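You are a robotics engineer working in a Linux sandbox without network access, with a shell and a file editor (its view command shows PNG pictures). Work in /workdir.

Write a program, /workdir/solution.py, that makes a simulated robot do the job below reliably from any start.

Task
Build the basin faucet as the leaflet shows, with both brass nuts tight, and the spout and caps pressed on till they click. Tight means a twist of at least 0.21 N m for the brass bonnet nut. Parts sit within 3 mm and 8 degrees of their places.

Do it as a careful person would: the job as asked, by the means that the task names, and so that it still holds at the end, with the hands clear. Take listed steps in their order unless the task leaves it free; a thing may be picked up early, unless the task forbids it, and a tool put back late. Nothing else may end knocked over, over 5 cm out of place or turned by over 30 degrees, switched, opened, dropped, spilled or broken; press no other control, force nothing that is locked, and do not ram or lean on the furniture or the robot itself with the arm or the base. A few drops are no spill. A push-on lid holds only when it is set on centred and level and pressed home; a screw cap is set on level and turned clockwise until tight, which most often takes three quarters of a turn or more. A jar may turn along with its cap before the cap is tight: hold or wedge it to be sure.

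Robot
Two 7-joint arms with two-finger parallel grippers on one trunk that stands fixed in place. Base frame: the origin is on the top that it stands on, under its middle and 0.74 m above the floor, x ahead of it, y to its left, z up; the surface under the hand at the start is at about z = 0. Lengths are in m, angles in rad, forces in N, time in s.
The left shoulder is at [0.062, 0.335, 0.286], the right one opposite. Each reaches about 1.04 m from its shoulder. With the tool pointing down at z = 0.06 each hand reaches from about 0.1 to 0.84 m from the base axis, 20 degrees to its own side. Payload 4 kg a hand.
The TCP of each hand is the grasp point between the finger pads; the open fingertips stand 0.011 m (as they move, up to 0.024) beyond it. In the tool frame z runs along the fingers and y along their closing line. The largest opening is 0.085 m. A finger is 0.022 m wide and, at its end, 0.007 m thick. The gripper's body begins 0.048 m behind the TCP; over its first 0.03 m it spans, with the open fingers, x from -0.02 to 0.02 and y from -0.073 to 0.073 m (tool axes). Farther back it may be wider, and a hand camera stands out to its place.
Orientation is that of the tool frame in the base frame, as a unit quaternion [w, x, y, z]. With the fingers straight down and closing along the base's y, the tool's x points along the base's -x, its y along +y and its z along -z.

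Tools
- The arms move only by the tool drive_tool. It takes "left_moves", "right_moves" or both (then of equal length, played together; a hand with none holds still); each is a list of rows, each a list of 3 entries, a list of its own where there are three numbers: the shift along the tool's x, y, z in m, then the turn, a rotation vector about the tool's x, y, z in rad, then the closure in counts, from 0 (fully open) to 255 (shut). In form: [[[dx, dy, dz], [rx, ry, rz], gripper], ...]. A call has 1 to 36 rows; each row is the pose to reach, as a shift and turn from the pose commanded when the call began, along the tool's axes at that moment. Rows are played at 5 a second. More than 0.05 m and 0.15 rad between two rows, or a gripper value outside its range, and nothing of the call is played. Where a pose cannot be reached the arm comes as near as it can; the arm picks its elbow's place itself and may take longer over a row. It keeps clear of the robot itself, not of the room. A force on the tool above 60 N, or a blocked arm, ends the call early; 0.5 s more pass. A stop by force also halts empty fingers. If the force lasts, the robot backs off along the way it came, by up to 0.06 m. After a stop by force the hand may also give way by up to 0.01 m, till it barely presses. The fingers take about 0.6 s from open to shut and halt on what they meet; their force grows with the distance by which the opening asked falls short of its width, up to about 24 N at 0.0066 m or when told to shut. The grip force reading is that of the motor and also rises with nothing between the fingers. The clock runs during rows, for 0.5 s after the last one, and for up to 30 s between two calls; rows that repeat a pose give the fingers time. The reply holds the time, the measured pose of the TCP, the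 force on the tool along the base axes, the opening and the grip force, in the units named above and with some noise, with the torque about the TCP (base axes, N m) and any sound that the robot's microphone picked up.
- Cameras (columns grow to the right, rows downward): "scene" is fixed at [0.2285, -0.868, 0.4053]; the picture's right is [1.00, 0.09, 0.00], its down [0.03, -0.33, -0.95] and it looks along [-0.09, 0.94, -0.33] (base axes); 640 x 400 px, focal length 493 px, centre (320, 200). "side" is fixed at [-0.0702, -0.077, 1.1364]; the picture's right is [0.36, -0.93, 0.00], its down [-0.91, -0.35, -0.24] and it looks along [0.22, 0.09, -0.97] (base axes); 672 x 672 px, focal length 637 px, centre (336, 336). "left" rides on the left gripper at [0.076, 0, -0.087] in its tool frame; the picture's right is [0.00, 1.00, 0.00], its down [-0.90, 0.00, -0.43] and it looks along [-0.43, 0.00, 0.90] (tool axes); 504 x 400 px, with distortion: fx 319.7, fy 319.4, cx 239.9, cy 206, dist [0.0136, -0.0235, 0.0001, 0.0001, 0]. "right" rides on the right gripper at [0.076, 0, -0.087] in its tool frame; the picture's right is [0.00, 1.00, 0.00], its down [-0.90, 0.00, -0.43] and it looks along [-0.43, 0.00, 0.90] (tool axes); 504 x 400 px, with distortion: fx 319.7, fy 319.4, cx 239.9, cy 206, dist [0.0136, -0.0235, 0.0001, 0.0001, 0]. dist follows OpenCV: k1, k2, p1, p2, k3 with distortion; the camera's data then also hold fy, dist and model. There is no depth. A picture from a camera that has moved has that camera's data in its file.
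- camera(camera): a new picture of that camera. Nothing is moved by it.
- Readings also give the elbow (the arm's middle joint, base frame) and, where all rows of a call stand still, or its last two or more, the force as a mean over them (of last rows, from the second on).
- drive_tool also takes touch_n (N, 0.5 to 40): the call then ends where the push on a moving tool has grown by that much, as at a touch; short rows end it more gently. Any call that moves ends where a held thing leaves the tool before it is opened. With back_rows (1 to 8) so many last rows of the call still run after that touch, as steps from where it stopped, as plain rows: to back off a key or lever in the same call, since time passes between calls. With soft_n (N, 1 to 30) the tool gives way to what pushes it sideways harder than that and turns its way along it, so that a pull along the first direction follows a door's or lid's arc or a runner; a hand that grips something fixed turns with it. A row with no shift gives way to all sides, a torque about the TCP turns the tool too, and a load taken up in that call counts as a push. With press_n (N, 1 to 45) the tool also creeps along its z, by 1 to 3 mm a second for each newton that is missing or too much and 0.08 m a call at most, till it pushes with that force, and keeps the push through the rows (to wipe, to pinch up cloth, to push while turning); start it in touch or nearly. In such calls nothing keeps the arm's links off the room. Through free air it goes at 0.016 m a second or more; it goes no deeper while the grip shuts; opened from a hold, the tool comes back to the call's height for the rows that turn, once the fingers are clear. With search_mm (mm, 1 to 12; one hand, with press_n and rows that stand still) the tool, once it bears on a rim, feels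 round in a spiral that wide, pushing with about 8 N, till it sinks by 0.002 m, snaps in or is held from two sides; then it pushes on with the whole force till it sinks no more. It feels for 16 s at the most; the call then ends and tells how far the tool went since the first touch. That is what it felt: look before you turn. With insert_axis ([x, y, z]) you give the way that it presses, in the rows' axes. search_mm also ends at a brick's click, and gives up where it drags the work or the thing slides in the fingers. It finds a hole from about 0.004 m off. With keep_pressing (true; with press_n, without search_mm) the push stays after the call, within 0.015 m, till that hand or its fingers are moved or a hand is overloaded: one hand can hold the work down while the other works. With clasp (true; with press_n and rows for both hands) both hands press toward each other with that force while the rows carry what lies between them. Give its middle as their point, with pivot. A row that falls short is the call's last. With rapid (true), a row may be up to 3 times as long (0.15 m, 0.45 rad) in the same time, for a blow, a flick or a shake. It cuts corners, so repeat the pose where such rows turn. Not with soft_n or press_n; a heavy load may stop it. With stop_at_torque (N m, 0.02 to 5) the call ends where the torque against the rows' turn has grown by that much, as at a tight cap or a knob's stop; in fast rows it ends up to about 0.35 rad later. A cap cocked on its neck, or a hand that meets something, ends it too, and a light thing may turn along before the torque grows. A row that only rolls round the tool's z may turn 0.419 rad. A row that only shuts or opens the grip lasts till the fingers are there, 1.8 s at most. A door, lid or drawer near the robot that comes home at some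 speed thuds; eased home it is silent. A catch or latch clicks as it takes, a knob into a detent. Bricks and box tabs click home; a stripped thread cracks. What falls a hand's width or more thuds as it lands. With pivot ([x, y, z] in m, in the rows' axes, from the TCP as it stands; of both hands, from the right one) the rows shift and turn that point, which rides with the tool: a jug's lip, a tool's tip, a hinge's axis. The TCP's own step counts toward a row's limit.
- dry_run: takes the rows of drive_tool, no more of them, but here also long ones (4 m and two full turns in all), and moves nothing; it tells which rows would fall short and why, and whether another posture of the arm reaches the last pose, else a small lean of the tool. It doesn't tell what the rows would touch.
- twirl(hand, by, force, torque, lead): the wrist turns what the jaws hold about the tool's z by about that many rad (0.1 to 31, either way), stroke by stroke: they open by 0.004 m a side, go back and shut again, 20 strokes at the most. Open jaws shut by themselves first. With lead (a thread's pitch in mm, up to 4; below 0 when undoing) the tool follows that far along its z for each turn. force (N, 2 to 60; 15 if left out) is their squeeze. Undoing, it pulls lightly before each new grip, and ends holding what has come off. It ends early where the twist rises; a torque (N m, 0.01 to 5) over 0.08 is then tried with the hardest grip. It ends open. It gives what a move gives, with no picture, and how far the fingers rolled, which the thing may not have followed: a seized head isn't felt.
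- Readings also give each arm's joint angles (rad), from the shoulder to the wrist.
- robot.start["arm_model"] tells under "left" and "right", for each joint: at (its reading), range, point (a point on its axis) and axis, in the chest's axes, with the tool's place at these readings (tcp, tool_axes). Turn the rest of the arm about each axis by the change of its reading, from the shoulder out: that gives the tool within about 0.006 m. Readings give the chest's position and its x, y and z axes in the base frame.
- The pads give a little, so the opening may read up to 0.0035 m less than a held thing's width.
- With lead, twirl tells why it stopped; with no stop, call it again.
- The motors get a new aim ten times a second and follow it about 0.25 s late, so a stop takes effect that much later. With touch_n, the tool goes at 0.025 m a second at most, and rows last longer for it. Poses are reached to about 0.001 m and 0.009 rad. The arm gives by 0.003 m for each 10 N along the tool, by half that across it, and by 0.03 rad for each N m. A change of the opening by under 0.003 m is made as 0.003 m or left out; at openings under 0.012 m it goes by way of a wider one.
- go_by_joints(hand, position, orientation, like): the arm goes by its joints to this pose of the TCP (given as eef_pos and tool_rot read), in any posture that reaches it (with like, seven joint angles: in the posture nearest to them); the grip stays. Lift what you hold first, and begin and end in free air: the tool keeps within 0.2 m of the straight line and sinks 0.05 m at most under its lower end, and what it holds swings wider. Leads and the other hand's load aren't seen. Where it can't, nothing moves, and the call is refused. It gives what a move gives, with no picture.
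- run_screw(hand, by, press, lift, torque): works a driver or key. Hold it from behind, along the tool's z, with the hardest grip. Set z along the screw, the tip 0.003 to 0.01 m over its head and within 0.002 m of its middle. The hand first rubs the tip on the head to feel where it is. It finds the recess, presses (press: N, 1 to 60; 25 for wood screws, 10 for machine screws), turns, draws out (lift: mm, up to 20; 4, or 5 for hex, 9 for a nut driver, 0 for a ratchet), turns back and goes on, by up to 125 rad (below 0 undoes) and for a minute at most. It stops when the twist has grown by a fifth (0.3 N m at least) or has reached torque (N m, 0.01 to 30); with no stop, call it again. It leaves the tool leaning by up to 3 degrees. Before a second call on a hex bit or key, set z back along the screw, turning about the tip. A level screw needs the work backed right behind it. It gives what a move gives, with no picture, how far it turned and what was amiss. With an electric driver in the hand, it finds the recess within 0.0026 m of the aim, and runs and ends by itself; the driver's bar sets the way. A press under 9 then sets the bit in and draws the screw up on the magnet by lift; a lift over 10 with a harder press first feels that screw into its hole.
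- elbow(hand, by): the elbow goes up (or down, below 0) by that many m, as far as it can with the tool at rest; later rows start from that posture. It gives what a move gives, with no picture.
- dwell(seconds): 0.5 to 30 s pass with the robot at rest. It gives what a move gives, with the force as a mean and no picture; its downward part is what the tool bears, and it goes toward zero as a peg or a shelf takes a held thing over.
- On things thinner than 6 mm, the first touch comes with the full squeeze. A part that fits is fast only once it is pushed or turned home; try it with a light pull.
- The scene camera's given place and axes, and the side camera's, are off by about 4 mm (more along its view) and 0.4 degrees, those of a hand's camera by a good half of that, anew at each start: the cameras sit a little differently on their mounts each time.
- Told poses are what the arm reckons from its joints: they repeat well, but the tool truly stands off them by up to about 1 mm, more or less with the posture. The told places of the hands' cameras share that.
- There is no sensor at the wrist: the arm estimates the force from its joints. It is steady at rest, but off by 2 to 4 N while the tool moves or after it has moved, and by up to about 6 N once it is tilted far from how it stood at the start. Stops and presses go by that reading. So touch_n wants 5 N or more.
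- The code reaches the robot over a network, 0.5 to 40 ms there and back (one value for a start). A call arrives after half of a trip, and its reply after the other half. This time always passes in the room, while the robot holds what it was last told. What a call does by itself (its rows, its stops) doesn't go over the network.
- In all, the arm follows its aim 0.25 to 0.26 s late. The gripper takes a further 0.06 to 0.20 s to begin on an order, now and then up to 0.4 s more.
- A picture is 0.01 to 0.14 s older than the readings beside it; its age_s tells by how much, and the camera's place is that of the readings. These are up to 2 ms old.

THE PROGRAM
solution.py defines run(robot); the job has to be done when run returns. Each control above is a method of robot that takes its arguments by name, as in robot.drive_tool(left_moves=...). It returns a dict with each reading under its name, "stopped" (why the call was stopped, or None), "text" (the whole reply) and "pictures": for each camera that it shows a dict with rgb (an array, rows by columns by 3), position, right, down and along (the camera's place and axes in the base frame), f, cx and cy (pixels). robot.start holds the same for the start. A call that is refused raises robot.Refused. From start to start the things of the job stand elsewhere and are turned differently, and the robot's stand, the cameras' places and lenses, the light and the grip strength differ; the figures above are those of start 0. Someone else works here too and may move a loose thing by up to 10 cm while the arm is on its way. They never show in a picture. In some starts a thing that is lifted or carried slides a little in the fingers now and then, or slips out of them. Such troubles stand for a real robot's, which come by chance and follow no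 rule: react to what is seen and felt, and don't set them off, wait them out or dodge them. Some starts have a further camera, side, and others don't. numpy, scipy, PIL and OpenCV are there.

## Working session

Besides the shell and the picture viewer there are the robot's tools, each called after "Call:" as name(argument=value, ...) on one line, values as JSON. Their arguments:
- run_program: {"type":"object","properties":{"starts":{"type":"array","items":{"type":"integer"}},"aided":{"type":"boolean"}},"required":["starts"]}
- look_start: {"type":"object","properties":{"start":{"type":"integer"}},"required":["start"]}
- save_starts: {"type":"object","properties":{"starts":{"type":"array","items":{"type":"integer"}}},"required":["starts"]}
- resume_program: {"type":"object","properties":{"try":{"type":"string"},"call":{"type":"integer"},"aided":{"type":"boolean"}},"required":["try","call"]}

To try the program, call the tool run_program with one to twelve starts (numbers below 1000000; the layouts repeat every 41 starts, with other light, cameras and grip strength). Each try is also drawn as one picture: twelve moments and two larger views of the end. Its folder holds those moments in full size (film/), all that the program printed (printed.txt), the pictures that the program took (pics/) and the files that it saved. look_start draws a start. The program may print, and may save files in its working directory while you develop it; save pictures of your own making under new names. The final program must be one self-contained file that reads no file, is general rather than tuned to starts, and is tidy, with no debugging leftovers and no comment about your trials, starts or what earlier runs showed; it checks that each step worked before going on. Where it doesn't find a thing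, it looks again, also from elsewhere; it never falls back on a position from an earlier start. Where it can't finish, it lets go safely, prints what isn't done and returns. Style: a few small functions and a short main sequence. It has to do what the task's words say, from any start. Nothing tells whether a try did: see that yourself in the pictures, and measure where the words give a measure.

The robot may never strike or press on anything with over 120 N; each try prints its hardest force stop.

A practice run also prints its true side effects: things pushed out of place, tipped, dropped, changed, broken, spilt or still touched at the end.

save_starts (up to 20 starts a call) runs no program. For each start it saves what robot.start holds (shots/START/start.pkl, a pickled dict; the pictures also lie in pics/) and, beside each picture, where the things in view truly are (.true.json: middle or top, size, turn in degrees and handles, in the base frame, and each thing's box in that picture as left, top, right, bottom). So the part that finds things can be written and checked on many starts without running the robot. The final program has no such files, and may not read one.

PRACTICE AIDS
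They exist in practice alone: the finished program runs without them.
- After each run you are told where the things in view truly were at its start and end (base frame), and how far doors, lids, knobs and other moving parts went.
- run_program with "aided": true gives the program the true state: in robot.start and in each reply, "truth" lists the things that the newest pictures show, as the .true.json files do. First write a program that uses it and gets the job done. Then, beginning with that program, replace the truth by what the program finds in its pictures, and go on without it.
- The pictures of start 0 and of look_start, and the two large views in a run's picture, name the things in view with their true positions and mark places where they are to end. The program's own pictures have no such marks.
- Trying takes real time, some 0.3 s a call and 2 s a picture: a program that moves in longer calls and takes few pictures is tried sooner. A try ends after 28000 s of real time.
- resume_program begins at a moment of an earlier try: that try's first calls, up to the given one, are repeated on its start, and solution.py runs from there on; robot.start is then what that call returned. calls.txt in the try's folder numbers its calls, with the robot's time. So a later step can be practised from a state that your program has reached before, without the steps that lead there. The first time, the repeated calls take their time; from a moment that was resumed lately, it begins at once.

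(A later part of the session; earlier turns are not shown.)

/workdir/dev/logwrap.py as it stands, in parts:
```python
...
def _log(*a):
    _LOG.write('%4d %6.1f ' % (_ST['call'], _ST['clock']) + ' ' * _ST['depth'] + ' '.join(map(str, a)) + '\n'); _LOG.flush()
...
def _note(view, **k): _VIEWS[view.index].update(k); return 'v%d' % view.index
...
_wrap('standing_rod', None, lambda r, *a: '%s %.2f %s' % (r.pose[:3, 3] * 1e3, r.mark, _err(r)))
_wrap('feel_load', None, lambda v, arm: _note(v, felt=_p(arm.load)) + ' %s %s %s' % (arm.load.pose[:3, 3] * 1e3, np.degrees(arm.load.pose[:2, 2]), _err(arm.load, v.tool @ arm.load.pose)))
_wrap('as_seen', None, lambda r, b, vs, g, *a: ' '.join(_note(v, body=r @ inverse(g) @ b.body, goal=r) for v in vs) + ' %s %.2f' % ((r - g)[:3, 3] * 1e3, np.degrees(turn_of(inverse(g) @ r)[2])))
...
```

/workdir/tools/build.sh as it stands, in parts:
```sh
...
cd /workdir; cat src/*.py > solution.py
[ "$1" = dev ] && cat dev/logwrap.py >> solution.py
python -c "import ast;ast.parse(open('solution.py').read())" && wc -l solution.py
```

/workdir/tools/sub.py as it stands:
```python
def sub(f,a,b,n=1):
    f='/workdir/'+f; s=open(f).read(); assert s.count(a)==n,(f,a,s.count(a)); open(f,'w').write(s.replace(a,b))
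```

Call:
run_program(starts=[13,14,15,16,17,18,19,20,21,22,23,24], aided=true)

```text
start 13: the program ran to its end; ended at 215 s after 105 calls; force stops 0; side effects: wtap rod is still touched; picture: runs/024_start13/film.png
truly, at the start (base frame, m): rubber seat middle [0.671, -0.034, 0.004], turned -6.0 degrees; red valve cartridge middle [0.623, -0.071, 0.031], turned -94.0 degrees; chrome valve cover middle [0.559, -0.071, 0.021], turned 158.0 degrees; cross handle middle [0.129, 0.236, 0.01], turned -40.0 degrees; rubber seat middle [0.646, 0.137, 0.004], turned -174.0 degrees; blue valve cartridge middle [0.604, 0.193, 0.031], turned -144.0 degrees; chrome valve cover middle [0.805, 0.103, 0.021], turned -1.0 degrees; cross handle middle [0.424, 0.255, 0.01], turned 72.0 degrees; nylon bushing middle [0.431, 0.167, 0.005], turned 176.0 degrees; chrome spout collar middle [0.472, -0.109, 0.007], turned 165.0 degrees; drain lift rod middle [0.752, -0.063, 0.062], turned -172.0 degrees; brass bonnet nut middle [0.793, 0.289, 0.009], turned -137.0 degrees; red index cap middle [0.131, 0.114, 0.007], turned -120.0 degrees; brass bonnet nut middle [0.92, 0.25, 0.009], turned 78.0 degrees; blue index cap middle [0.234, 0.096, 0.007], turned 79.0 degrees; chrome spout middle [0.337, 0.279, 0.013], turned -79.0 degrees
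truly, at the end (base frame, m): rubber seat middle [0.671, -0.034, 0.004], turned -6.0 degrees; red valve cartridge middle [0.623, -0.071, 0.031], turned -94.0 degrees; chrome valve cover middle [0.559, -0.071, 0.021], turned 158.0 degrees; cross handle middle [0.129, 0.236, 0.01], turned -40.0 degrees; rubber seat middle [0.646, 0.137, 0.004], turned -174.0 degrees; blue valve cartridge middle [0.604, 0.193, 0.031], turned -144.0 degrees; chrome valve cover middle [0.805, 0.103, 0.021], turned -1.0 degrees; cross handle middle [0.424, 0.255, 0.01], turned 72.0 degrees; nylon bushing middle [0.431, 0.167, 0.005], turned 176.0 degrees; chrome spout collar middle [0.472, -0.109, 0.007], turned 165.0 degrees; drain lift rod middle [0.752, -0.063, 0.062], turned -172.0 degrees; brass bonnet nut middle [0.793, 0.289, 0.009], turned -137.0 degrees; red index cap middle [0.131, 0.114, 0.007], turned -120.0 degrees; brass bonnet nut middle [0.92, 0.25, 0.009], turned 78.0 degrees; blue index cap middle [0.234, 0.096, 0.007], turned 79.0 degrees; chrome spout middle [0.337, 0.279, 0.013], turned -79.0 degrees
 g
    try: r = f(*a, **k)
             ~^^^^^^^^^
  File "solution.py", line 1275, in take
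    grasp(arm, part, way.hold, way.grip)
    ~~~~~^^^^^^^^^^^^^^^^^^^^^^^^^^^^^^^
  File "solution.py", line 1642, in g
    try: r = f(*a, **k)
             ~^^^^^^^^^
  File "solution.py", line 1290, in grasp
    feel_load(arm, 1 * MM)
    ~~~~~~~~~^^^^^^^^^^^^^
  File "solution.py", line 1645, in g
    if after: _log(name + '=', after(r, *a, **k), 'cpu %.1f' % (_tm.process_time() - t))
                               ~~~~~^^^^^^^^^^^^
TypeError: <lambda>() takes 2 positional arguments but 3 were given

start 14: the program ran to its end; ended at 304 s after 166 calls; force stops 0; side effects: wtap core cold is still touched; picture: runs/024_start14/film.png
truly, at the start (base frame, m): rubber seat middle [0.606, -0.075, 0.004], turned -130.0 degrees; red valve cartridge middle [0.544, 0.273, 0.031], turned 23.0 degrees; chrome valve cover middle [0.759, 0.021, 0.021], turned -180.0 degrees; cross handle middle [0.137, 0.18, 0.01], turned -139.0 degrees; rubber seat middle [0.74, 0.151, 0.004], turned 62.0 degrees; blue valve cartridge middle [0.663, 0.105, 0.01], turned -39.0 degrees; chrome valve cover middle [0.995, 0.166, 0.021], turned 95.0 degrees; cross handle middle [0.03, -0.148, 0.01], turned 71.0 degrees; nylon bushing middle [0.399, -0.103, 0.005], turned 123.0 degrees; chrome spout collar middle [0.342, -0.055, 0.007], turned 86.0 degrees; drain lift rod middle [0.776, -0.122, 0.062], turned -161.0 degrees; brass bonnet nut middle [0.628, 0.282, 0.009], turned -161.0 degrees; red index cap middle [0.347, 0.247, 0.007], turned 21.0 degrees; brass bonnet nut middle [0.911, 0.127, 0.009], turned -56.0 degrees; blue index cap middle [0.463, -0.127, 0.007], turned -99.0 degrees; chrome spout middle [0.383, 0.27, 0.013], turned 155.0 degrees
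truly, at the end (base frame, m): rubber seat middle [0.606, -0.075, 0.004], turned -130.0 degrees; red valve cartridge middle [0.544, 0.273, 0.031], turned 23.0 degrees; chrome valve cover middle [0.759, 0.021, 0.021], turned -180.0 degrees; cross handle middle [0.137, 0.18, 0.01], turned -139.0 degrees; rubber seat middle [0.74, 0.151, 0.004], turned 62.0 degrees; blue valve cartridge middle [0.663, 0.103, 0.01], turned -91.0 degrees; chrome valve cover middle [0.995, 0.166, 0.021], turned 95.0 degrees; cross handle middle [0.03, -0.148, 0.01], turned 71.0 degrees; nylon bushing middle [0.399, -0.103, 0.005], turned 123.0 degrees; chrome spout collar middle [0.342, -0.055, 0.007], turned 86.0 degrees; drain lift rod middle [0.776, -0.122, 0.062], turned -161.0 degrees; brass bonnet nut middle [0.628, 0.282, 0.009], turned -161.0 degrees; red index cap middle [0.347, 0.247, 0.007], turned 21.0 degrees; brass bonnet nut middle [0.911, 0.127, 0.009], turned -56.0 degrees; blue index cap middle [0.463, -0.127, 0.007], turned -99.0 degrees; chrome spout middle [0.383, 0.27, 0.013], turned 155.0 degrees
 g
    try: r = f(*a, **k)
             ~^^^^^^^^^
  File "solution.py", line 1275, in take
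    grasp(arm, part, way.hold, way.grip)
    ~~~~~^^^^^^^^^^^^^^^^^^^^^^^^^^^^^^^
  File "solution.py", line 1642, in g
    try: r = f(*a, **k)
             ~^^^^^^^^^
  File "solution.py", line 1290, in grasp
    feel_load(arm, 1 * MM)
    ~~~~~~~~~^^^^^^^^^^^^^
  File "solution.py", line 1645, in g
    if after: _log(name + '=', after(r, *a, **k), 'cpu %.1f' % (_tm.process_time() - t))
                               ~~~~~^^^^^^^^^^^^
TypeError: <lambda>() takes 2 positional arguments but 3 were given

start 15: the program ran to its end; ended at 220 s after 107 calls; force stops 0; side effects: wtap bell hot is still touched; picture: runs/024_start15/film.png
truly, at the start (base frame, m): rubber seat middle [0.409, 0.093, 0.004], turned 52.0 degrees; red valve cartridge middle [0.49, -0.051, 0.031], turned -14.0 degrees; chrome valve cover middle [0.223, -0.051, 0.021], turned 119.0 degrees; cross handle middle [0.236, -0.596, 0.01], turned 109.0 degrees; rubber seat middle [0.337, -0.026, 0.004], turned 108.0 degrees; blue valve cartridge middle [0.49, -0.128, 0.031], turned 51.0 degrees; chrome valve cover middle [0.116, 0.223, 0.021], turned -19.0 degrees; cross handle middle [0.524, -0.707, 0.01], turned -16.0 degrees; nylon bushing middle [0.202, -0.114, 0.005], turned -83.0 degrees; chrome spout collar middle [0.397, -0.236, 0.007], turned -149.0 degrees; drain lift rod middle [0.415, -0.09, 0.062], turned -80.0 degrees; brass bonnet nut middle [0.315, 0.158, 0.009], turned 81.0 degrees; red index cap middle [0.172, -0.305, 0.007], turned 96.0 degrees; brass bonnet nut middle [0.474, -0.337, 0.009], turned -71.0 degrees; blue index cap middle [0.464, -0.256, 0.007], turned 128.0 degrees; chrome spout middle [0.447, -0.524, 0.013], turned 175.0 degrees
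truly, at the end (base frame, m): rubber seat middle [0.409, 0.093, 0.004], turned 52.0 degrees; red valve cartridge middle [0.49, -0.051, 0.031], turned -14.0 degrees; chrome valve cover middle [0.223, -0.051, 0.021], turned 119.0 degrees; cross handle middle [0.236, -0.596, 0.01], turned 109.0 degrees; rubber seat middle [0.337, -0.026, 0.004], turned 108.0 degrees; blue valve cartridge middle [0.49, -0.128, 0.031], turned 51.0 degrees; chrome valve cover middle [0.116, 0.223, 0.021], turned -19.0 degrees; cross handle middle [0.524, -0.707, 0.01], turned -16.0 degrees; nylon bushing middle [0.202, -0.114, 0.005], turned -83.0 degrees; chrome spout collar middle [0.397, -0.236, 0.007], turned -149.0 degrees; drain lift rod middle [0.415, -0.09, 0.062], turned -80.0 degrees; brass bonnet nut middle [0.315, 0.158, 0.009], turned 81.0 degrees; red index cap middle [0.172, -0.305, 0.007], turned 96.0 degrees; brass bonnet nut middle [0.474, -0.337, 0.009], turned -71.0 degrees; blue index cap middle [0.464, -0.256, 0.007], turned 128.0 degrees; chrome spout middle [0.447, -0.524, 0.013], turned 175.0 degrees
 g
    try: r = f(*a, **k)
             ~^^^^^^^^^
  File "solution.py", line 1275, in take
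    grasp(arm, part, way.hold, way.grip)
    ~~~~~^^^^^^^^^^^^^^^^^^^^^^^^^^^^^^^
  File "solution.py", line 1642, in g
    try: r = f(*a, **k)
             ~^^^^^^^^^
  File "solution.py", line 1290, in grasp
    feel_load(arm, 1 * MM)
    ~~~~~~~~~^^^^^^^^^^^^^
  File "solution.py", line 1645, in g
    if after: _log(name + '=', after(r, *a, **k), 'cpu %.1f' % (_tm.process_time() - t))
                               ~~~~~^^^^^^^^^^^^
TypeError: <lambda>() takes 2 positional arguments but 3 were given

start 16: the program ran to its end; ended at 227 s after 109 calls; force stops 0; side effects: wtap bell hot is still touched; picture: runs/024_start16/film.png
truly, at the start (base frame, m): rubber seat middle [0.403, -0.129, 0.004], turned 13.0 degrees; red valve cartridge middle [0.364, 0.24, 0.031], turned 103.0 degrees; chrome valve cover middle [0.311, 0.097, 0.021], turned 95.0 degrees; cross handle middle [0.53, -0.449, 0.01], turned -35.0 degrees; rubber seat middle [0.215, -0.152, 0.004], turned -150.0 degrees; blue valve cartridge middle [0.385, 0.062, 0.031], turned 39.0 degrees; chrome valve cover middle [0.099, 0.158, 0.021], turned -121.0 degrees; cross handle middle [0.224, -0.64, 0.01], turned 163.0 degrees; nylon bushing middle [0.422, -0.054, 0.005], turned -1.0 degrees; chrome spout collar middle [0.306, -0.335, 0.007], turned -67.0 degrees; drain lift rod middle [0.493, 0.123, 0.062], turned -90.0 degrees; brass bonnet nut middle [0.226, 0.308, 0.009], turned -86.0 degrees; red index cap middle [0.154, -0.555, 0.007], turned 123.0 degrees; brass bonnet nut middle [0.213, -0.058, 0.009], turned -1.0 degrees; blue index cap middle [0.47, -0.301, 0.007], turned 96.0 degrees; chrome spout middle [0.381, -0.29, 0.016], turned 13.0 degrees
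truly, at the end (base frame, m): rubber seat middle [0.403, -0.129, 0.004], turned 13.0 degrees; red valve cartridge middle [0.364, 0.24, 0.031], turned 103.0 degrees; chrome valve cover middle [0.311, 0.097, 0.022], turned 95.0 degrees; cross handle middle [0.53, -0.449, 0.01], turned -35.0 degrees; rubber seat middle [0.215, -0.152, 0.004], turned -150.0 degrees; blue valve cartridge middle [0.385, 0.062, 0.031], turned 39.0 degrees; chrome valve cover middle [0.099, 0.158, 0.021], turned -121.0 degrees; cross handle middle [0.224, -0.64, 0.01], turned 163.0 degrees; nylon bushing middle [0.422, -0.054, 0.005], turned -1.0 degrees; chrome spout collar middle [0.306, -0.335, 0.007], turned -67.0 degrees; drain lift rod middle [0.493, 0.123, 0.062], turned -90.0 degrees; brass bonnet nut middle [0.226, 0.308, 0.009], turned -86.0 degrees; red index cap middle [0.154, -0.555, 0.007], turned 123.0 degrees; brass bonnet nut middle [0.213, -0.058, 0.009], turned -1.0 degrees; blue index cap middle [0.47, -0.301, 0.007], turned 96.0 degrees; chrome spout middle [0.381, -0.29, 0.016], turned 13.0 degrees
 g
    try: r = f(*a, **k)
             ~^^^^^^^^^
  File "solution.py", line 1275, in take
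    grasp(arm, part, way.hold, way.grip)
    ~~~~~^^^^^^^^^^^^^^^^^^^^^^^^^^^^^^^
  File "solution.py", line 1642, in g
    try: r = f(*a, **k)
             ~^^^^^^^^^
  File "solution.py", line 1290, in grasp
    feel_load(arm, 1 * MM)
    ~~~~~~~~~^^^^^^^^^^^^^
  File "solution.py", line 1645, in g
    if after: _log(name + '=', after(r, *a, **k), 'cpu %.1f' % (_tm.process_time() - t))
                               ~~~~~^^^^^^^^^^^^
TypeError: <lambda>() takes 2 positional arguments but 3 were given

start 17: the program ran to its end; ended at 218 s after 106 calls; force stops 0; side effects: wtap collar is still touched; picture: runs/024_start17/film.png
truly, at the start (base frame, m): rubber seat middle [0.491, 0.517, 0.004], turned 61.0 degrees; red valve cartridge middle [0.078, 0.509, 0.031], turned -75.0 degrees; chrome valve cover middle [0.287, 0.691, 0.021], turned 11.0 degrees; cross handle middle [0.079, -0.212, 0.01], turned -141.0 degrees; rubber seat middle [0.256, 0.391, 0.004], turned 8.0 degrees; blue valve cartridge middle [0.339, 0.38, 0.031], turned 82.0 degrees; chrome valve cover middle [0.236, 0.467, 0.021], turned 93.0 degrees; cross handle middle [0.234, -0.222, 0.01], turned 55.0 degrees; nylon bushing middle [0.118, 0.129, 0.005], turned -85.0 degrees; chrome spout collar middle [0.376, 0.29, 0.007], turned -148.0 degrees; drain lift rod middle [0.321, 0.455, 0.062], turned -109.0 degrees; brass bonnet nut middle [0.091, 0.19, 0.009], turned -40.0 degrees; red index cap middle [0.215, -0.119, 0.007], turned -107.0 degrees; brass bonnet nut middle [0.231, 0.537, 0.009], turned -157.0 degrees; blue index cap middle [0.161, 0.197, 0.007], turned -70.0 degrees; chrome spout middle [0.353, 0.024, 0.013], turned 84.0 degrees
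truly, at the end (base frame, m): rubber seat middle [0.491, 0.517, 0.004], turned 61.0 degrees; red valve cartridge middle [0.078, 0.509, 0.031], turned -75.0 degrees; chrome valve cover middle [0.287, 0.691, 0.021], turned 11.0 degrees; cross handle middle [0.079, -0.212, 0.01], turned -141.0 degrees; rubber seat middle [0.256, 0.391, 0.004], turned 8.0 degrees; blue valve cartridge middle [0.339, 0.38, 0.031], turned 82.0 degrees; chrome valve cover middle [0.236, 0.467, 0.021], turned 93.0 degrees; cross handle middle [0.234, -0.222, 0.01], turned 55.0 degrees; nylon bushing middle [0.118, 0.129, 0.005], turned -85.0 degrees; chrome spout collar middle [0.376, 0.29, 0.007], turned -148.0 degrees; drain lift rod middle [0.321, 0.455, 0.062], turned -109.0 degrees; brass bonnet nut middle [0.091, 0.19, 0.009], turned -40.0 degrees; red index cap middle [0.215, -0.119, 0.007], turned -107.0 degrees; brass bonnet nut middle [0.231, 0.537, 0.009], turned -157.0 degrees; blue index cap middle [0.161, 0.197, 0.007], turned -70.0 degrees; chrome spout middle [0.353, 0.024, 0.013], turned 84.0 degrees
 g
    try: r = f(*a, **k)
             ~^^^^^^^^^
  File "solution.py", line 1275, in take
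    grasp(arm, part, way.hold, way.grip)
    ~~~~~^^^^^^^^^^^^^^^^^^^^^^^^^^^^^^^
  File "solution.py", line 1642, in g
    try: r = f(*a, **k)
             ~^^^^^^^^^
  File "solution.py", line 1290, in grasp
    feel_load(arm, 1 * MM)
    ~~~~~~~~~^^^^^^^^^^^^^
  File "solution.py", line 1645, in g
    if after: _log(name + '=', after(r, *a, **k), 'cpu %.1f' % (_tm.process_time() - t))
                               ~~~~~^^^^^^^^^^^^
TypeError: <lambda>() takes 2 positional arguments but 3 were given

start 18: the program ran to its end; ended at 228 s after 109 calls; force stops 0; side effects: wtap collar is still touched; picture: runs/024_start18/film.png
truly, at the start (base frame, m): rubber seat middle [0.199, 0.339, 0.004], turned 52.0 degrees; red valve cartridge middle [0.36, 0.578, 0.031], turned 71.0 degrees; chrome valve cover middle [0.324, 0.448, 0.021], turned 19.0 degrees; cross handle middle [0.368, -0.318, 0.01], turned -87.0 degrees; rubber seat middle [0.192, 0.184, 0.004], turned 138.0 degrees; blue valve cartridge middle [0.529, 0.501, 0.031], turned -101.0 degrees; chrome valve cover middle [0.269, 0.329, 0.021], turned -112.0 degrees; cross handle middle [0.233, -0.045, 0.01], turned 1.0 degrees; nylon bushing middle [0.138, -0.006, 0.005], turned 66.0 degrees; chrome spout collar middle [0.368, -0.223, 0.007], turned -79.0 degrees; drain lift rod middle [0.438, 0.365, 0.062], turned -95.0 degrees; brass bonnet nut middle [0.303, 0.548, 0.009], turned 20.0 degrees; red index cap middle [0.153, -0.224, 0.007], turned -78.0 degrees; brass bonnet nut middle [0.404, 0.26, 0.009], turned -66.0 degrees; blue index cap middle [0.493, 0.061, 0.007], turned -23.0 degrees; chrome spout middle [0.47, -0.105, 0.013], turned 147.0 degrees
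truly, at the end (base frame, m): rubber seat middle [0.199, 0.339, 0.004], turned 52.0 degrees; red valve cartridge middle [0.36, 0.578, 0.031], turned 71.0 degrees; chrome valve cover middle [0.324, 0.448, 0.021], turned 19.0 degrees; cross handle middle [0.368, -0.318, 0.01], turned -87.0 degrees; rubber seat middle [0.192, 0.184, 0.004], turned 138.0 degrees; blue valve cartridge middle [0.529, 0.501, 0.031], turned -101.0 degrees; chrome valve cover middle [0.269, 0.329, 0.021], turned -112.0 degrees; cross handle middle [0.233, -0.045, 0.01], turned 1.0 degrees; nylon bushing middle [0.138, -0.006, 0.005], turned 66.0 degrees; chrome spout collar middle [0.368, -0.223, 0.007], turned -79.0 degrees; drain lift rod middle [0.438, 0.365, 0.062], turned -95.0 degrees; brass bonnet nut middle [0.303, 0.548, 0.009], turned 20.0 degrees; red index cap middle [0.153, -0.224, 0.007], turned -78.0 degrees; brass bonnet nut middle [0.404, 0.26, 0.009], turned -66.0 degrees; blue index cap middle [0.493, 0.061, 0.007], turned -23.0 degrees; chrome spout middle [0.47, -0.105, 0.013], turned 147.0 degrees
 g
    try: r = f(*a, **k)
             ~^^^^^^^^^
  File "solution.py", line 1275, in take
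    grasp(arm, part, way.hold, way.grip)
    ~~~~~^^^^^^^^^^^^^^^^^^^^^^^^^^^^^^^
  File "solution.py", line 1642, in g
    try: r = f(*a, **k)
             ~^^^^^^^^^
  File "solution.py", line 1290, in grasp
    feel_load(arm, 1 * MM)
    ~~~~~~~~~^^^^^^^^^^^^^
  File "solution.py", line 1645, in g
    if after: _log(name + '=', after(r, *a, **k), 'cpu %.1f' % (_tm.process_time() - t))
                               ~~~~~^^^^^^^^^^^^
TypeError: <lambda>() takes 2 positional arguments but 3 were given

start 19: the program ran to its end; ended at 230 s after 109 calls; force stops 0; side effects: wtap handle hot is still touched; picture: runs/024_start19/film.png
truly, at the start (base frame, m): rubber seat middle [0.216, -0.044, 0.004], turned -134.0 degrees; red valve cartridge middle [0.353, 0.038, 0.031], turned -149.0 degrees; chrome valve cover middle [0.29, 0.118, 0.021], turned -73.0 degrees; cross handle middle [0.277, -0.459, 0.01], turned -87.0 degrees; rubber seat middle [0.414, -0.107, 0.004], turned -35.0 degrees; blue valve cartridge middle [0.11, 0.006, 0.031], turned -156.0 degrees; chrome valve cover middle [0.11, 0.221, 0.021], turned -150.0 degrees; cross handle middle [0.275, -0.654, 0.01], turned 88.0 degrees; nylon bushing middle [0.149, -0.539, 0.005], turned 140.0 degrees; chrome spout collar middle [0.222, -0.384, 0.007], turned -163.0 degrees; drain lift rod middle [0.464, 0.13, 0.062], turned -82.0 degrees; brass bonnet nut middle [0.237, 0.316, 0.009], turned -101.0 degrees; red index cap middle [0.196, -0.277, 0.007], turned -87.0 degrees; brass bonnet nut middle [0.373, 0.19, 0.009], turned 132.0 degrees; blue index cap middle [0.411, -0.195, 0.007], turned -178.0 degrees; chrome spout middle [0.466, -0.445, 0.019], turned -12.0 degrees
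truly, at the end (base frame, m): rubber seat middle [0.216, -0.044, 0.004], turned -134.0 degrees; red valve cartridge middle [0.353, 0.038, 0.031], turned -149.0 degrees; chrome valve cover middle [0.29, 0.118, 0.021], turned -73.0 degrees; cross handle middle [0.277, -0.458, 0.01], turned -87.0 degrees; rubber seat middle [0.414, -0.107, 0.004], turned -35.0 degrees; blue valve cartridge middle [0.11, 0.006, 0.031], turned -156.0 degrees; chrome valve cover middle [0.11, 0.221, 0.021], turned -150.0 degrees; cross handle middle [0.275, -0.654, 0.01], turned 88.0 degrees; nylon bushing middle [0.149, -0.539, 0.005], turned 140.0 degrees; chrome spout collar middle [0.222, -0.384, 0.007], turned -163.0 degrees; drain lift rod middle [0.464, 0.13, 0.062], turned -82.0 degrees; brass bonnet nut middle [0.237, 0.316, 0.009], turned -101.0 degrees; red index cap middle [0.196, -0.277, 0.007], turned -87.0 degrees; brass bonnet nut middle [0.373, 0.19, 0.009], turned 132.0 degrees; blue index cap middle [0.411, -0.195, 0.007], turned -178.0 degrees; chrome spout middle [0.466, -0.445, 0.019], turned -12.0 degrees
 g
    try: r = f(*a, **k)
             ~^^^^^^^^^
  File "solution.py", line 1275, in take
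    grasp(arm, part, way.hold, way.grip)
    ~~~~~^^^^^^^^^^^^^^^^^^^^^^^^^^^^^^^
  File "solution.py", line 1642, in g
    try: r = f(*a, **k)
             ~^^^^^^^^^
  File "solution.py", line 1290, in grasp
    feel_load(arm, 1 * MM)
    ~~~~~~~~~^^^^^^^^^^^^^
  File "solution.py", line 1645, in g
    if after: _log(name + '=', after(r, *a, **k), 'cpu %.1f' % (_tm.process_time() - t))
                               ~~~~~^^^^^^^^^^^^
TypeError: <lambda>() takes 2 positional arguments but 3 were given

start 20: the program ran to its end; ended at 228 s after 109 calls; force stops 0; side effects: wtap handle cold is still touched; picture: runs/024_start20/film.png
truly, at the start (base frame, m): rubber seat middle [0.257, 0.544, 0.004], turned 7.0 degrees; red valve cartridge middle [0.295, 0.459, 0.031], turned -18.0 degrees; chrome valve cover middle [0.166, 0.439, 0.021], turned -179.0 degrees; cross handle middle [0.232, -0.235, 0.01], turned 49.0 degrees; blue valve cartridge middle [0.44, 0.381, 0.031], turned 105.0 degrees; chrome valve cover middle [0.143, 0.624, 0.021], turned -155.0 degrees; cross handle middle [0.538, -0.083, 0.01], turned 106.0 degrees; nylon bushing middle [0.323, -0.008, 0.005], turned -6.0 degrees; chrome spout collar middle [0.383, -0.208, 0.007], turned 112.0 degrees; drain lift rod middle [0.448, 0.54, 0.062], turned -73.0 degrees; brass bonnet nut middle [0.202, 0.323, 0.009], turned -106.0 degrees; red index cap middle [0.375, 0.064, 0.007], turned 4.0 degrees; brass bonnet nut middle [0.456, 0.328, 0.009], turned 151.0 degrees; blue index cap middle [0.541, 0.074, 0.007], turned 64.0 degrees; chrome spout middle [0.166, 0.009, 0.013], turned -135.0 degrees; spout rest middle [0.425, -0.069, 0.036], turned 180.0 degrees
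truly, at the end (base frame, m): rubber seat middle [0.257, 0.544, 0.004], turned 7.0 degrees; red valve cartridge middle [0.295, 0.459, 0.031], turned -18.0 degrees; chrome valve cover middle [0.166, 0.439, 0.021], turned -179.0 degrees; cross handle middle [0.232, -0.235, 0.01], turned 49.0 degrees; blue valve cartridge middle [0.44, 0.381, 0.031], turned 105.0 degrees; chrome valve cover middle [0.143, 0.624, 0.021], turned -155.0 degrees; cross handle middle [0.538, -0.083, 0.01], turned 106.0 degrees; nylon bushing middle [0.323, -0.008, 0.005], turned -6.0 degrees; chrome spout collar middle [0.383, -0.208, 0.007], turned 112.0 degrees; drain lift rod middle [0.448, 0.54, 0.062], turned -73.0 degrees; brass bonnet nut middle [0.202, 0.323, 0.009], turned -106.0 degrees; red index cap middle [0.375, 0.064, 0.007], turned 4.0 degrees; brass bonnet nut middle [0.456, 0.328, 0.009], turned 151.0 degrees; blue index cap middle [0.541, 0.074, 0.007], turned 64.0 degrees; chrome spout middle [0.166, 0.009, 0.013], turned -135.0 degrees; spout rest middle [0.425, -0.069, 0.036], turned 180.0 degrees
 g
    try: r = f(*a, **k)
             ~^^^^^^^^^
  File "solution.py", line 1275, in take
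    grasp(arm, part, way.hold, way.grip)
    ~~~~~^^^^^^^^^^^^^^^^^^^^^^^^^^^^^^^
  File "solution.py", line 1642, in g
    try: r = f(*a, **k)
             ~^^^^^^^^^
  File "solution.py", line 1290, in grasp
    feel_load(arm, 1 * MM)
    ~~~~~~~~~^^^^^^^^^^^^^
  File "solution.py", line 1645, in g
    if after: _log(name + '=', after(r, *a, **k), 'cpu %.1f' % (_tm.process_time() - t))
                               ~~~~~^^^^^^^^^^^^
TypeError: <lambda>() takes 2 positional arguments but 3 were given

start 21: the program ran to its end; ended at 207 s after 103 calls; force stops 0; side effects: wtap button hot is still touched; picture: runs/024_start21/film.png
truly, at the start (base frame, m): rubber seat middle [0.312, 0.355, 0.004], turned 100.0 degrees; red valve cartridge middle [0.438, 0.169, 0.031], turned 130.0 degrees; chrome valve cover middle [0.555, 0.494, 0.021], turned 84.0 degrees; cross handle middle [0.539, -0.275, 0.01], turned -8.0 degrees; rubber seat middle [0.167, 0.454, 0.004], turned 161.0 degrees; blue valve cartridge middle [0.476, 0.102, 0.031], turned 119.0 degrees; chrome valve cover middle [0.377, 0.467, 0.021], turned 49.0 degrees; cross handle middle [0.261, -0.338, 0.01], turned -179.0 degrees; nylon bushing middle [0.411, -0.045, 0.005], turned 82.0 degrees; chrome spout collar middle [0.304, -0.43, 0.007], turned 37.0 degrees; drain lift rod middle [0.371, 0.242, 0.062], turned -98.0 degrees; brass bonnet nut middle [0.598, 0.287, 0.009], turned 136.0 degrees; red index cap middle [0.274, -0.127, 0.007], turned 28.0 degrees; brass bonnet nut middle [0.23, 0.352, 0.009], turned 83.0 degrees; blue index cap middle [0.225, -0.111, 0.007], turned 24.0 degrees; chrome spout middle [0.234, -0.45, 0.013], turned -93.0 degrees
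truly, at the end (base frame, m): rubber seat middle [0.312, 0.355, 0.004], turned 100.0 degrees; red valve cartridge middle [0.438, 0.169, 0.031], turned 130.0 degrees; chrome valve cover middle [0.555, 0.494, 0.021], turned 84.0 degrees; cross handle middle [0.539, -0.275, 0.01], turned -8.0 degrees; rubber seat middle [0.167, 0.454, 0.004], turned 161.0 degrees; blue valve cartridge middle [0.476, 0.102, 0.031], turned 119.0 degrees; chrome valve cover middle [0.377, 0.467, 0.021], turned 49.0 degrees; cross handle middle [0.261, -0.338, 0.01], turned -179.0 degrees; nylon bushing middle [0.411, -0.045, 0.005], turned 82.0 degrees; chrome spout collar middle [0.304, -0.43, 0.007], turned 37.0 degrees; drain lift rod middle [0.371, 0.242, 0.062], turned -98.0 degrees; red index cap middle [0.275, -0.127, 0.007], turned 28.0 degrees; brass bonnet nut middle [0.23, 0.352, 0.009], turned 83.0 degrees; blue index cap middle [0.225, -0.111, 0.007], turned 24.0 degrees; chrome spout middle [0.234, -0.45, 0.013], turned -93.0 degrees; spout rest middle [0.425, -0.269, 0.036], turned 180.0 degrees
 g
    try: r = f(*a, **k)
             ~^^^^^^^^^
  File "solution.py", line 1275, in take
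    grasp(arm, part, way.hold, way.grip)
    ~~~~~^^^^^^^^^^^^^^^^^^^^^^^^^^^^^^^
  File "solution.py", line 1642, in g
    try: r = f(*a, **k)
             ~^^^^^^^^^
  File "solution.py", line 1290, in grasp
    feel_load(arm, 1 * MM)
    ~~~~~~~~~^^^^^^^^^^^^^
  File "solution.py", line 1645, in g
    if after: _log(name + '=', after(r, *a, **k), 'cpu %.1f' % (_tm.process_time() - t))
                               ~~~~~^^^^^^^^^^^^
TypeError: <lambda>() takes 2 positional arguments but 3 were given

start 22: the program ran to its end; ended at 227 s after 109 calls; force stops 0; side effects: wtap button cold is still touched; picture: runs/024_start22/film.png
truly, at the start (base frame, m): rubber seat middle [0.427, 0.233, 0.004], turned 75.0 degrees; red valve cartridge middle [0.248, 0.535, 0.031], turned -90.0 degrees; chrome valve cover middle [0.308, 0.568, 0.021], turned 37.0 degrees; cross handle middle [0.261, -0.317, 0.01], turned -104.0 degrees; rubber seat middle [0.367, 0.36, 0.004], turned -67.0 degrees; blue valve cartridge middle [0.471, 0.174, 0.031], turned 77.0 degrees; chrome valve cover middle [0.461, 0.307, 0.021], turned -29.0 degrees; cross handle middle [0.33, -0.048, 0.01], turned -81.0 degrees; nylon bushing middle [0.452, 0.095, 0.005], turned 105.0 degrees; chrome spout collar middle [0.193, 0.032, 0.007], turned -50.0 degrees; drain lift rod middle [0.472, 0.435, 0.062], turned -77.0 degrees; brass bonnet nut middle [0.132, 0.184, 0.009], turned -2.0 degrees; red index cap middle [0.578, -0.041, 0.007], turned 147.0 degrees; brass bonnet nut middle [0.258, 0.433, 0.009], turned -139.0 degrees; blue index cap middle [0.316, -0.161, 0.007], turned -117.0 degrees; chrome spout middle [0.184, -0.15, 0.013], turned -46.0 degrees
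truly, at the end (base frame, m): rubber seat middle [0.427, 0.233, 0.004], turned 75.0 degrees; red valve cartridge middle [0.248, 0.535, 0.031], turned -90.0 degrees; cross handle middle [0.261, -0.317, 0.01], turned -104.0 degrees; rubber seat middle [0.367, 0.36, 0.004], turned -67.0 degrees; blue valve cartridge middle [0.471, 0.174, 0.031], turned 77.0 degrees; chrome valve cover middle [0.461, 0.307, 0.021], turned -29.0 degrees; cross handle middle [0.33, -0.048, 0.01], turned -81.0 degrees; nylon bushing middle [0.452, 0.095, 0.005], turned 105.0 degrees; chrome spout collar middle [0.193, 0.032, 0.007], turned -50.0 degrees; drain lift rod middle [0.472, 0.435, 0.062], turned -77.0 degrees; brass bonnet nut middle [0.132, 0.184, 0.009], turned -2.0 degrees; red index cap middle [0.578, -0.041, 0.007], turned 147.0 degrees; brass bonnet nut middle [0.258, 0.433, 0.009], turned -139.0 degrees; blue index cap middle [0.316, -0.161, 0.007], turned -117.0 degrees; chrome spout middle [0.184, -0.15, 0.013], turned -46.0 degrees; spout rest middle [0.425, -0.169, 0.036], turned 180.0 degrees
 g
    try: r = f(*a, **k)
             ~^^^^^^^^^
  File "solution.py", line 1275, in take
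    grasp(arm, part, way.hold, way.grip)
    ~~~~~^^^^^^^^^^^^^^^^^^^^^^^^^^^^^^^
  File "solution.py", line 1642, in g
    try: r = f(*a, **k)
             ~^^^^^^^^^
  File "solution.py", line 1290, in grasp
    feel_load(arm, 1 * MM)
    ~~~~~~~~~^^^^^^^^^^^^^
  File "solution.py", line 1645, in g
    if after: _log(name + '=', after(r, *a, **k), 'cpu %.1f' % (_tm.process_time() - t))
                               ~~~~~^^^^^^^^^^^^
TypeError: <lambda>() takes 2 positional arguments but 3 were given

start 23: the program ran to its end; ended at 223 s after 107 calls; force stops 0; side effects: wtap rod is still touched; picture: runs/024_start23/film.png
truly, at the start (base frame, m): rubber seat middle [0.192, 0.301, 0.004], turned 178.0 degrees; red valve cartridge middle [0.041, 0.212, 0.031], turned 156.0 degrees; chrome valve cover middle [0.434, 0.324, 0.021], turned 106.0 degrees; cross handle middle [0.198, 0.016, 0.01], turned 55.0 degrees; rubber seat middle [0.199, 0.408, 0.004], turned -96.0 degrees; blue valve cartridge middle [0.438, 0.117, 0.031], turned 109.0 degrees; chrome valve cover middle [0.576, 0.32, 0.021], turned -78.0 degrees; cross handle middle [0.272, -0.333, 0.01], turned 74.0 degrees; nylon bushing middle [0.423, -0.161, 0.005], turned -159.0 degrees; chrome spout collar middle [0.505, -0.334, 0.007], turned 39.0 degrees; drain lift rod middle [0.346, 0.225, 0.062], turned -91.0 degrees; brass bonnet nut middle [0.209, 0.106, 0.009], turned -151.0 degrees; red index cap middle [0.323, -0.237, 0.007], turned 172.0 degrees; brass bonnet nut middle [0.12, 0.138, 0.009], turned 176.0 degrees; blue index cap middle [0.348, -0.354, 0.007], turned -168.0 degrees; chrome spout middle [0.191, -0.21, 0.013], turned -97.0 degrees
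truly, at the end (base frame, m): rubber seat middle [0.192, 0.301, 0.004], turned 178.0 degrees; red valve cartridge middle [0.041, 0.212, 0.031], turned 156.0 degrees; chrome valve cover middle [0.434, 0.324, 0.021], turned 106.0 degrees; cross handle middle [0.198, 0.016, 0.01], turned 55.0 degrees; rubber seat middle [0.199, 0.408, 0.004], turned -96.0 degrees; blue valve cartridge middle [0.438, 0.117, 0.031], turned 109.0 degrees; cross handle middle [0.272, -0.333, 0.01], turned 74.0 degrees; nylon bushing middle [0.423, -0.161, 0.005], turned -159.0 degrees; chrome spout collar middle [0.505, -0.334, 0.007], turned 39.0 degrees; drain lift rod middle [0.346, 0.225, 0.062], turned -92.0 degrees; brass bonnet nut middle [0.209, 0.106, 0.009], turned -151.0 degrees; red index cap middle [0.323, -0.237, 0.007], turned 172.0 degrees; brass bonnet nut middle [0.12, 0.138, 0.009], turned 176.0 degrees; blue index cap middle [0.348, -0.354, 0.007], turned -168.0 degrees; chrome spout middle [0.191, -0.21, 0.013], turned -97.0 degrees; drilled block middle [0.349, 0.284, 0.017], turned -91.0 degrees
 g
    try: r = f(*a, **k)
             ~^^^^^^^^^
  File "solution.py", line 1275, in take
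    grasp(arm, part, way.hold, way.grip)
    ~~~~~^^^^^^^^^^^^^^^^^^^^^^^^^^^^^^^
  File "solution.py", line 1642, in g
    try: r = f(*a, **k)
             ~^^^^^^^^^
  File "solution.py", line 1290, in grasp
    feel_load(arm, 1 * MM)
    ~~~~~~~~~^^^^^^^^^^^^^
  File "solution.py", line 1645, in g
    if after: _log(name + '=', after(r, *a, **k), 'cpu %.1f' % (_tm.process_time() - t))
                               ~~~~~^^^^^^^^^^^^
TypeError: <lambda>() takes 2 positional arguments but 3 were given

start 24: the program ran to its end; ended at 217 s after 107 calls; force stops 0; side effects: wtap nut hot is still touched; picture: runs/024_start24/film.png
truly, at the start (base frame, m): rubber seat middle [0.423, 0.081, 0.004], turned 100.0 degrees; red valve cartridge middle [0.492, -0.03, 0.031], turned 155.0 degrees; chrome valve cover middle [0.409, 0.208, 0.021], turned 93.0 degrees; cross handle middle [0.216, -0.294, 0.01], turned -71.0 degrees; rubber seat middle [0.166, 0.075, 0.004], turned -66.0 degrees; blue valve cartridge middle [0.359, 0.527, 0.031], turned -172.0 degrees; chrome valve cover middle [0.253, 0.446, 0.021], turned -108.0 degrees; cross handle middle [0.143, -0.163, 0.01], turned -4.0 degrees; nylon bushing middle [0.47, 0.082, 0.005], turned 58.0 degrees; chrome spout collar middle [0.364, -0.375, 0.007], turned -96.0 degrees; drain lift rod middle [0.414, 0.283, 0.062], turned -100.0 degrees; brass bonnet nut middle [0.178, 0.401, 0.009], turned -40.0 degrees; red index cap middle [0.126, -0.085, 0.007], turned 110.0 degrees; brass bonnet nut middle [0.268, 0.272, 0.009], turned 166.0 degrees; blue index cap middle [0.355, -0.297, 0.007], turned 26.0 degrees; chrome spout middle [0.499, -0.227, 0.018], turned 38.0 degrees
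truly, at the end (base frame, m): rubber seat middle [0.423, 0.081, 0.004], turned 100.0 degrees; red valve cartridge middle [0.492, -0.03, 0.031], turned 155.0 degrees; chrome valve cover middle [0.409, 0.208, 0.021], turned 93.0 degrees; cross handle middle [0.216, -0.294, 0.01], turned -71.0 degrees; rubber seat middle [0.166, 0.075, 0.004], turned -66.0 degrees; blue valve cartridge middle [0.359, 0.527, 0.031], turned -172.0 degrees; chrome valve cover middle [0.253, 0.446, 0.021], turned -108.0 degrees; cross handle middle [0.143, -0.163, 0.01], turned -4.0 degrees; nylon bushing middle [0.47, 0.082, 0.005], turned 58.0 degrees; chrome spout collar middle [0.364, -0.375, 0.007], turned -96.0 degrees; drain lift rod middle [0.414, 0.283, 0.062], turned -100.0 degrees; brass bonnet nut middle [0.178, 0.401, 0.009], turned -40.0 degrees; red index cap middle [0.126, -0.085, 0.007], turned 110.0 degrees; brass bonnet nut middle [0.268, 0.272, 0.009], turned 166.0 degrees; blue index cap middle [0.355, -0.297, 0.007], turned 26.0 degrees; chrome spout middle [0.499, -0.227, 0.018], turned 38.0 degrees
 g
    try: r = f(*a, **k)
             ~^^^^^^^^^
  File "solution.py", line 1275, in take
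    grasp(arm, part, way.hold, way.grip)
    ~~~~~^^^^^^^^^^^^^^^^^^^^^^^^^^^^^^^
  File "solution.py", line 1642, in g
    try: r = f(*a, **k)
             ~^^^^^^^^^
  File "solution.py", line 1290, in grasp
    feel_load(arm, 1 * MM)
    ~~~~~~~~~^^^^^^^^^^^^^
  File "solution.py", line 1645, in g
    if after: _log(name + '=', after(r, *a, **k), 'cpu %.1f' % (_tm.process_time() - t))
                               ~~~~~^^^^^^^^^^^^
TypeError: <lambda>() takes 2 positional arguments but 3 were given
```

```bash
cd /workdir; python - <<'E'
import sys; sys.path.insert(0,'tools')
from sub import sub
L='dev/logwrap.py'
sub(L,"lambda v, arm: _note(v, felt","lambda v, arm, *a: _note(v, felt")
sub(L,"""        if after: _log(name + '=', after(r, *a, **k), 'cpu %.1f' % (_tm.process_time() - t))""","""        try:
            if after: _log(name + '=', after(r, *a, **k), 'cpu %.1f' % (_tm.process_time() - t))
        except Exception as e: _log('LOGFAIL', name, repr(e))""")
E
for s in $(seq 13 24); do echo "== $s $(grep -c 'true-est\|notruth' runs/024_start$s/log.txt)"; grep "choose_way=" runs/024_start$s/log.txt | grep "None\|THEN\|TABLE" | cut -c13-190; done; sed -n '/EXP 14/,$p' runs/024_start14/log.txt | grep "blue cart" | cut -c1-200
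```

```text
== 13 22
choose_way= nut [920.99 250.85   0.  ] tilt 0 left slant 32 goal [340.01 -79.99   0.  ] TABLE tilt 0 cpu 1.2
choose_way= spout [371.4  336.8   10.61] tilt 87 left slant 87 goal [460.   0. 250.] THEN right slant 0 goal [510.08  44.87  47.99] cpu 1.0
choose_way= handle [128.48 235.95   0.  ] tilt 0 right slant 24 goal [340. -80.   0.] TABLE tilt 0 cpu 1.3
== 14 39
choose_way= blue cartridge [662.97  74.1   16.78] tilt 103 left slant 63 goal [302.08 101.2    1.16] TABLE tilt 7 cpu 1.2
choose_way= nut [910.1  126.58   0.  ] tilt 0 left slant 32 goal [280.01  20.     0.  ] TABLE tilt 0 cpu 1.7
choose_way= cover [994.32 166.01   0.  ] tilt 0 left slant 48 goal [280.  20.   0.] TABLE tilt 0 cpu 2.1
choose_way= spout [410.26 208.67  13.94] tilt 89 right slant 89 goal [460.   0. 330.] THEN left slant 0 goal [509.76  44.64  47.72] cpu 1.4
choose_way= blue cartridge [662.42  74.22  16.78] tilt 103 left slant 63 goal [302.08 101.2    1.16] TABLE tilt 7 cpu 1.0
 choose_way= blue cartridge [662.42  74.22  16.78] tilt 103 left slant 63 goal [302.08 101.2    1.16] TABLE tilt 7 cpu 1.3
== 15 20
choose_way= spout [ 493.63 -571.78   19.79] tilt 93 right slant 93 goal [460.   0. 330.] THEN left slant 0 goal [ 304.86 -240.02   48.13] cpu 1.2
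== 16 20
choose_way= spout [ 327.75 -332.17   24.73] tilt 97 right slant 97 goal [460.   0. 330.] THEN left slant 0 goal [ 304.58 -140.35   47.9 ] cpu 1.2
== 17 20
choose_way= seat [255.66 391.07   0.  ] tilt 0 right slant 8 goal [ 479.98 -120.01    0.  ] TABLE tilt 0 cpu 1.7
choose_way= seat [490.54 517.93   0.  ] tilt 0 left slant 0 goal [ 480.02 -119.98    0.  ] TABLE tilt 0 cpu 1.9
choose_way= red cartridge [ 78.68 508.39   0.  ] tilt 0 left slant 16 goal [ 480. -120.    0.] TABLE tilt 0 cpu 1.8
choose_way= spout [301.44 -18.04  18.42] tilt 91 left slant 91 goal [460.   0. 250.] THEN right slant 0 goal [254.76 210.33  48.07] cpu 1.3
choose_way= handle [  78.11 -212.38    0.  ] tilt 0 left slant 16 goal [ 480.02 -120.      0.  ] TABLE tilt 0 cpu 0.9
== 18 20
choose_way= seat [198.02 338.19   0.  ] tilt 0 right slant 8 goal [340.01 -59.98   0.  ] TABLE tilt 0 cpu 1.7
choose_way= spout [ 488.34 -169.31   11.79] tilt 91 left slant 89 goal [460.   0. 250.] THEN right slant 0 goal [304.86 159.39  47.67] cpu 1.5
== 19 20
choose_way= blue cartridge [109.56   6.39   0.  ] tilt 0 left slant 8 goal [440.   0.   0.] TABLE tilt 0 cpu 1.3
choose_way= spout [ 405.07 -473.15   29.97] tilt 103 right slant 103 goal [460.   0. 330.] THEN left slant 0 goal [ 304.63 -139.9    47.71] cpu 0.8
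== 20 20
choose_way= spout [233.65  13.92  14.94] tilt 89 left slant 89 goal [460.   0. 250.] THEN right slant 0 goal [304.37 260.31  48.02] cpu 1.3
== 21 20
choose_way= seat [166.35 455.58   0.  ] tilt 0 right slant 24 goal [460.01  20.02   0.  ] TABLE tilt 0 cpu 1.4
choose_way= spout [ 281.18 -399.82   16.49] tilt 90 right slant 106 goal [460.   0. 330.] THEN left slant 0 goal [304.62  60.48  48.03] cpu 0.7
== 22 20
choose_way= spout [182.8  -82.34  20.76] tilt 91 left slant 91 goal [460.   0. 250.] THEN right slant 0 goal [304.53 160.17  47.58] cpu 1.0
== 23 22
choose_way= seat [199.09 408.33   0.  ] tilt 0 right slant 16 goal [439.98   0.01   0.  ] TABLE tilt 0 cpu 1.4
choose_way= seat [192.05 301.92   0.  ] tilt 0 right slant 8 goal [439.98  -0.02   0.  ] TABLE tilt 0 cpu 1.6
choose_way= red cartridge [ 39.73 212.02   0.  ] tilt 0 right slant 40 goal [440.   0.   0.] TABLE tilt 0 cpu 1.3
choose_way= spout [ 243.95 -162.27   18.11] tilt 91 left slant 91 goal [460.   0. 250.] THEN right slant 0 goal [305.29  10.29  48.19] cpu 1.1
== 24 20
choose_way= spout [ 475.16 -290.35   16.02] tilt 92 None cpu 1.0
      blue cartridge [662.97  74.1   16.78] 0.53 true-est [0.69 0.7  0.19] yaw -39.0/-179 tilt 103/103
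  88  154.7 choose_way= blue cartridge [662.97  74.1   16.78] tilt 103 left slant 63 goal [302.08 101.2    1.16] TABLE tilt 7 cpu 1.2
      blue cartridge [662.42  74.22  16.78] 0.37 true-est [1.65 0.59 0.19] yaw -39.0/-178 tilt 103/103
 147  248.3 choose_way= blue cartridge [662.42  74.22  16.78] tilt 103 left slant 63 goal [302.08 101.2    1.16] TABLE tilt 7 cpu 1.0
 147  248.3  choose_way= blue cartridge [662.42  74.22  16.78] tilt 103 left slant 63 goal [302.08 101.2    1.16] TABLE tilt 7 cpu 1.3
 160  297.7   sighted blue cartridge [662.52  75.03  16.73] tilt 103 mark 0.48
```

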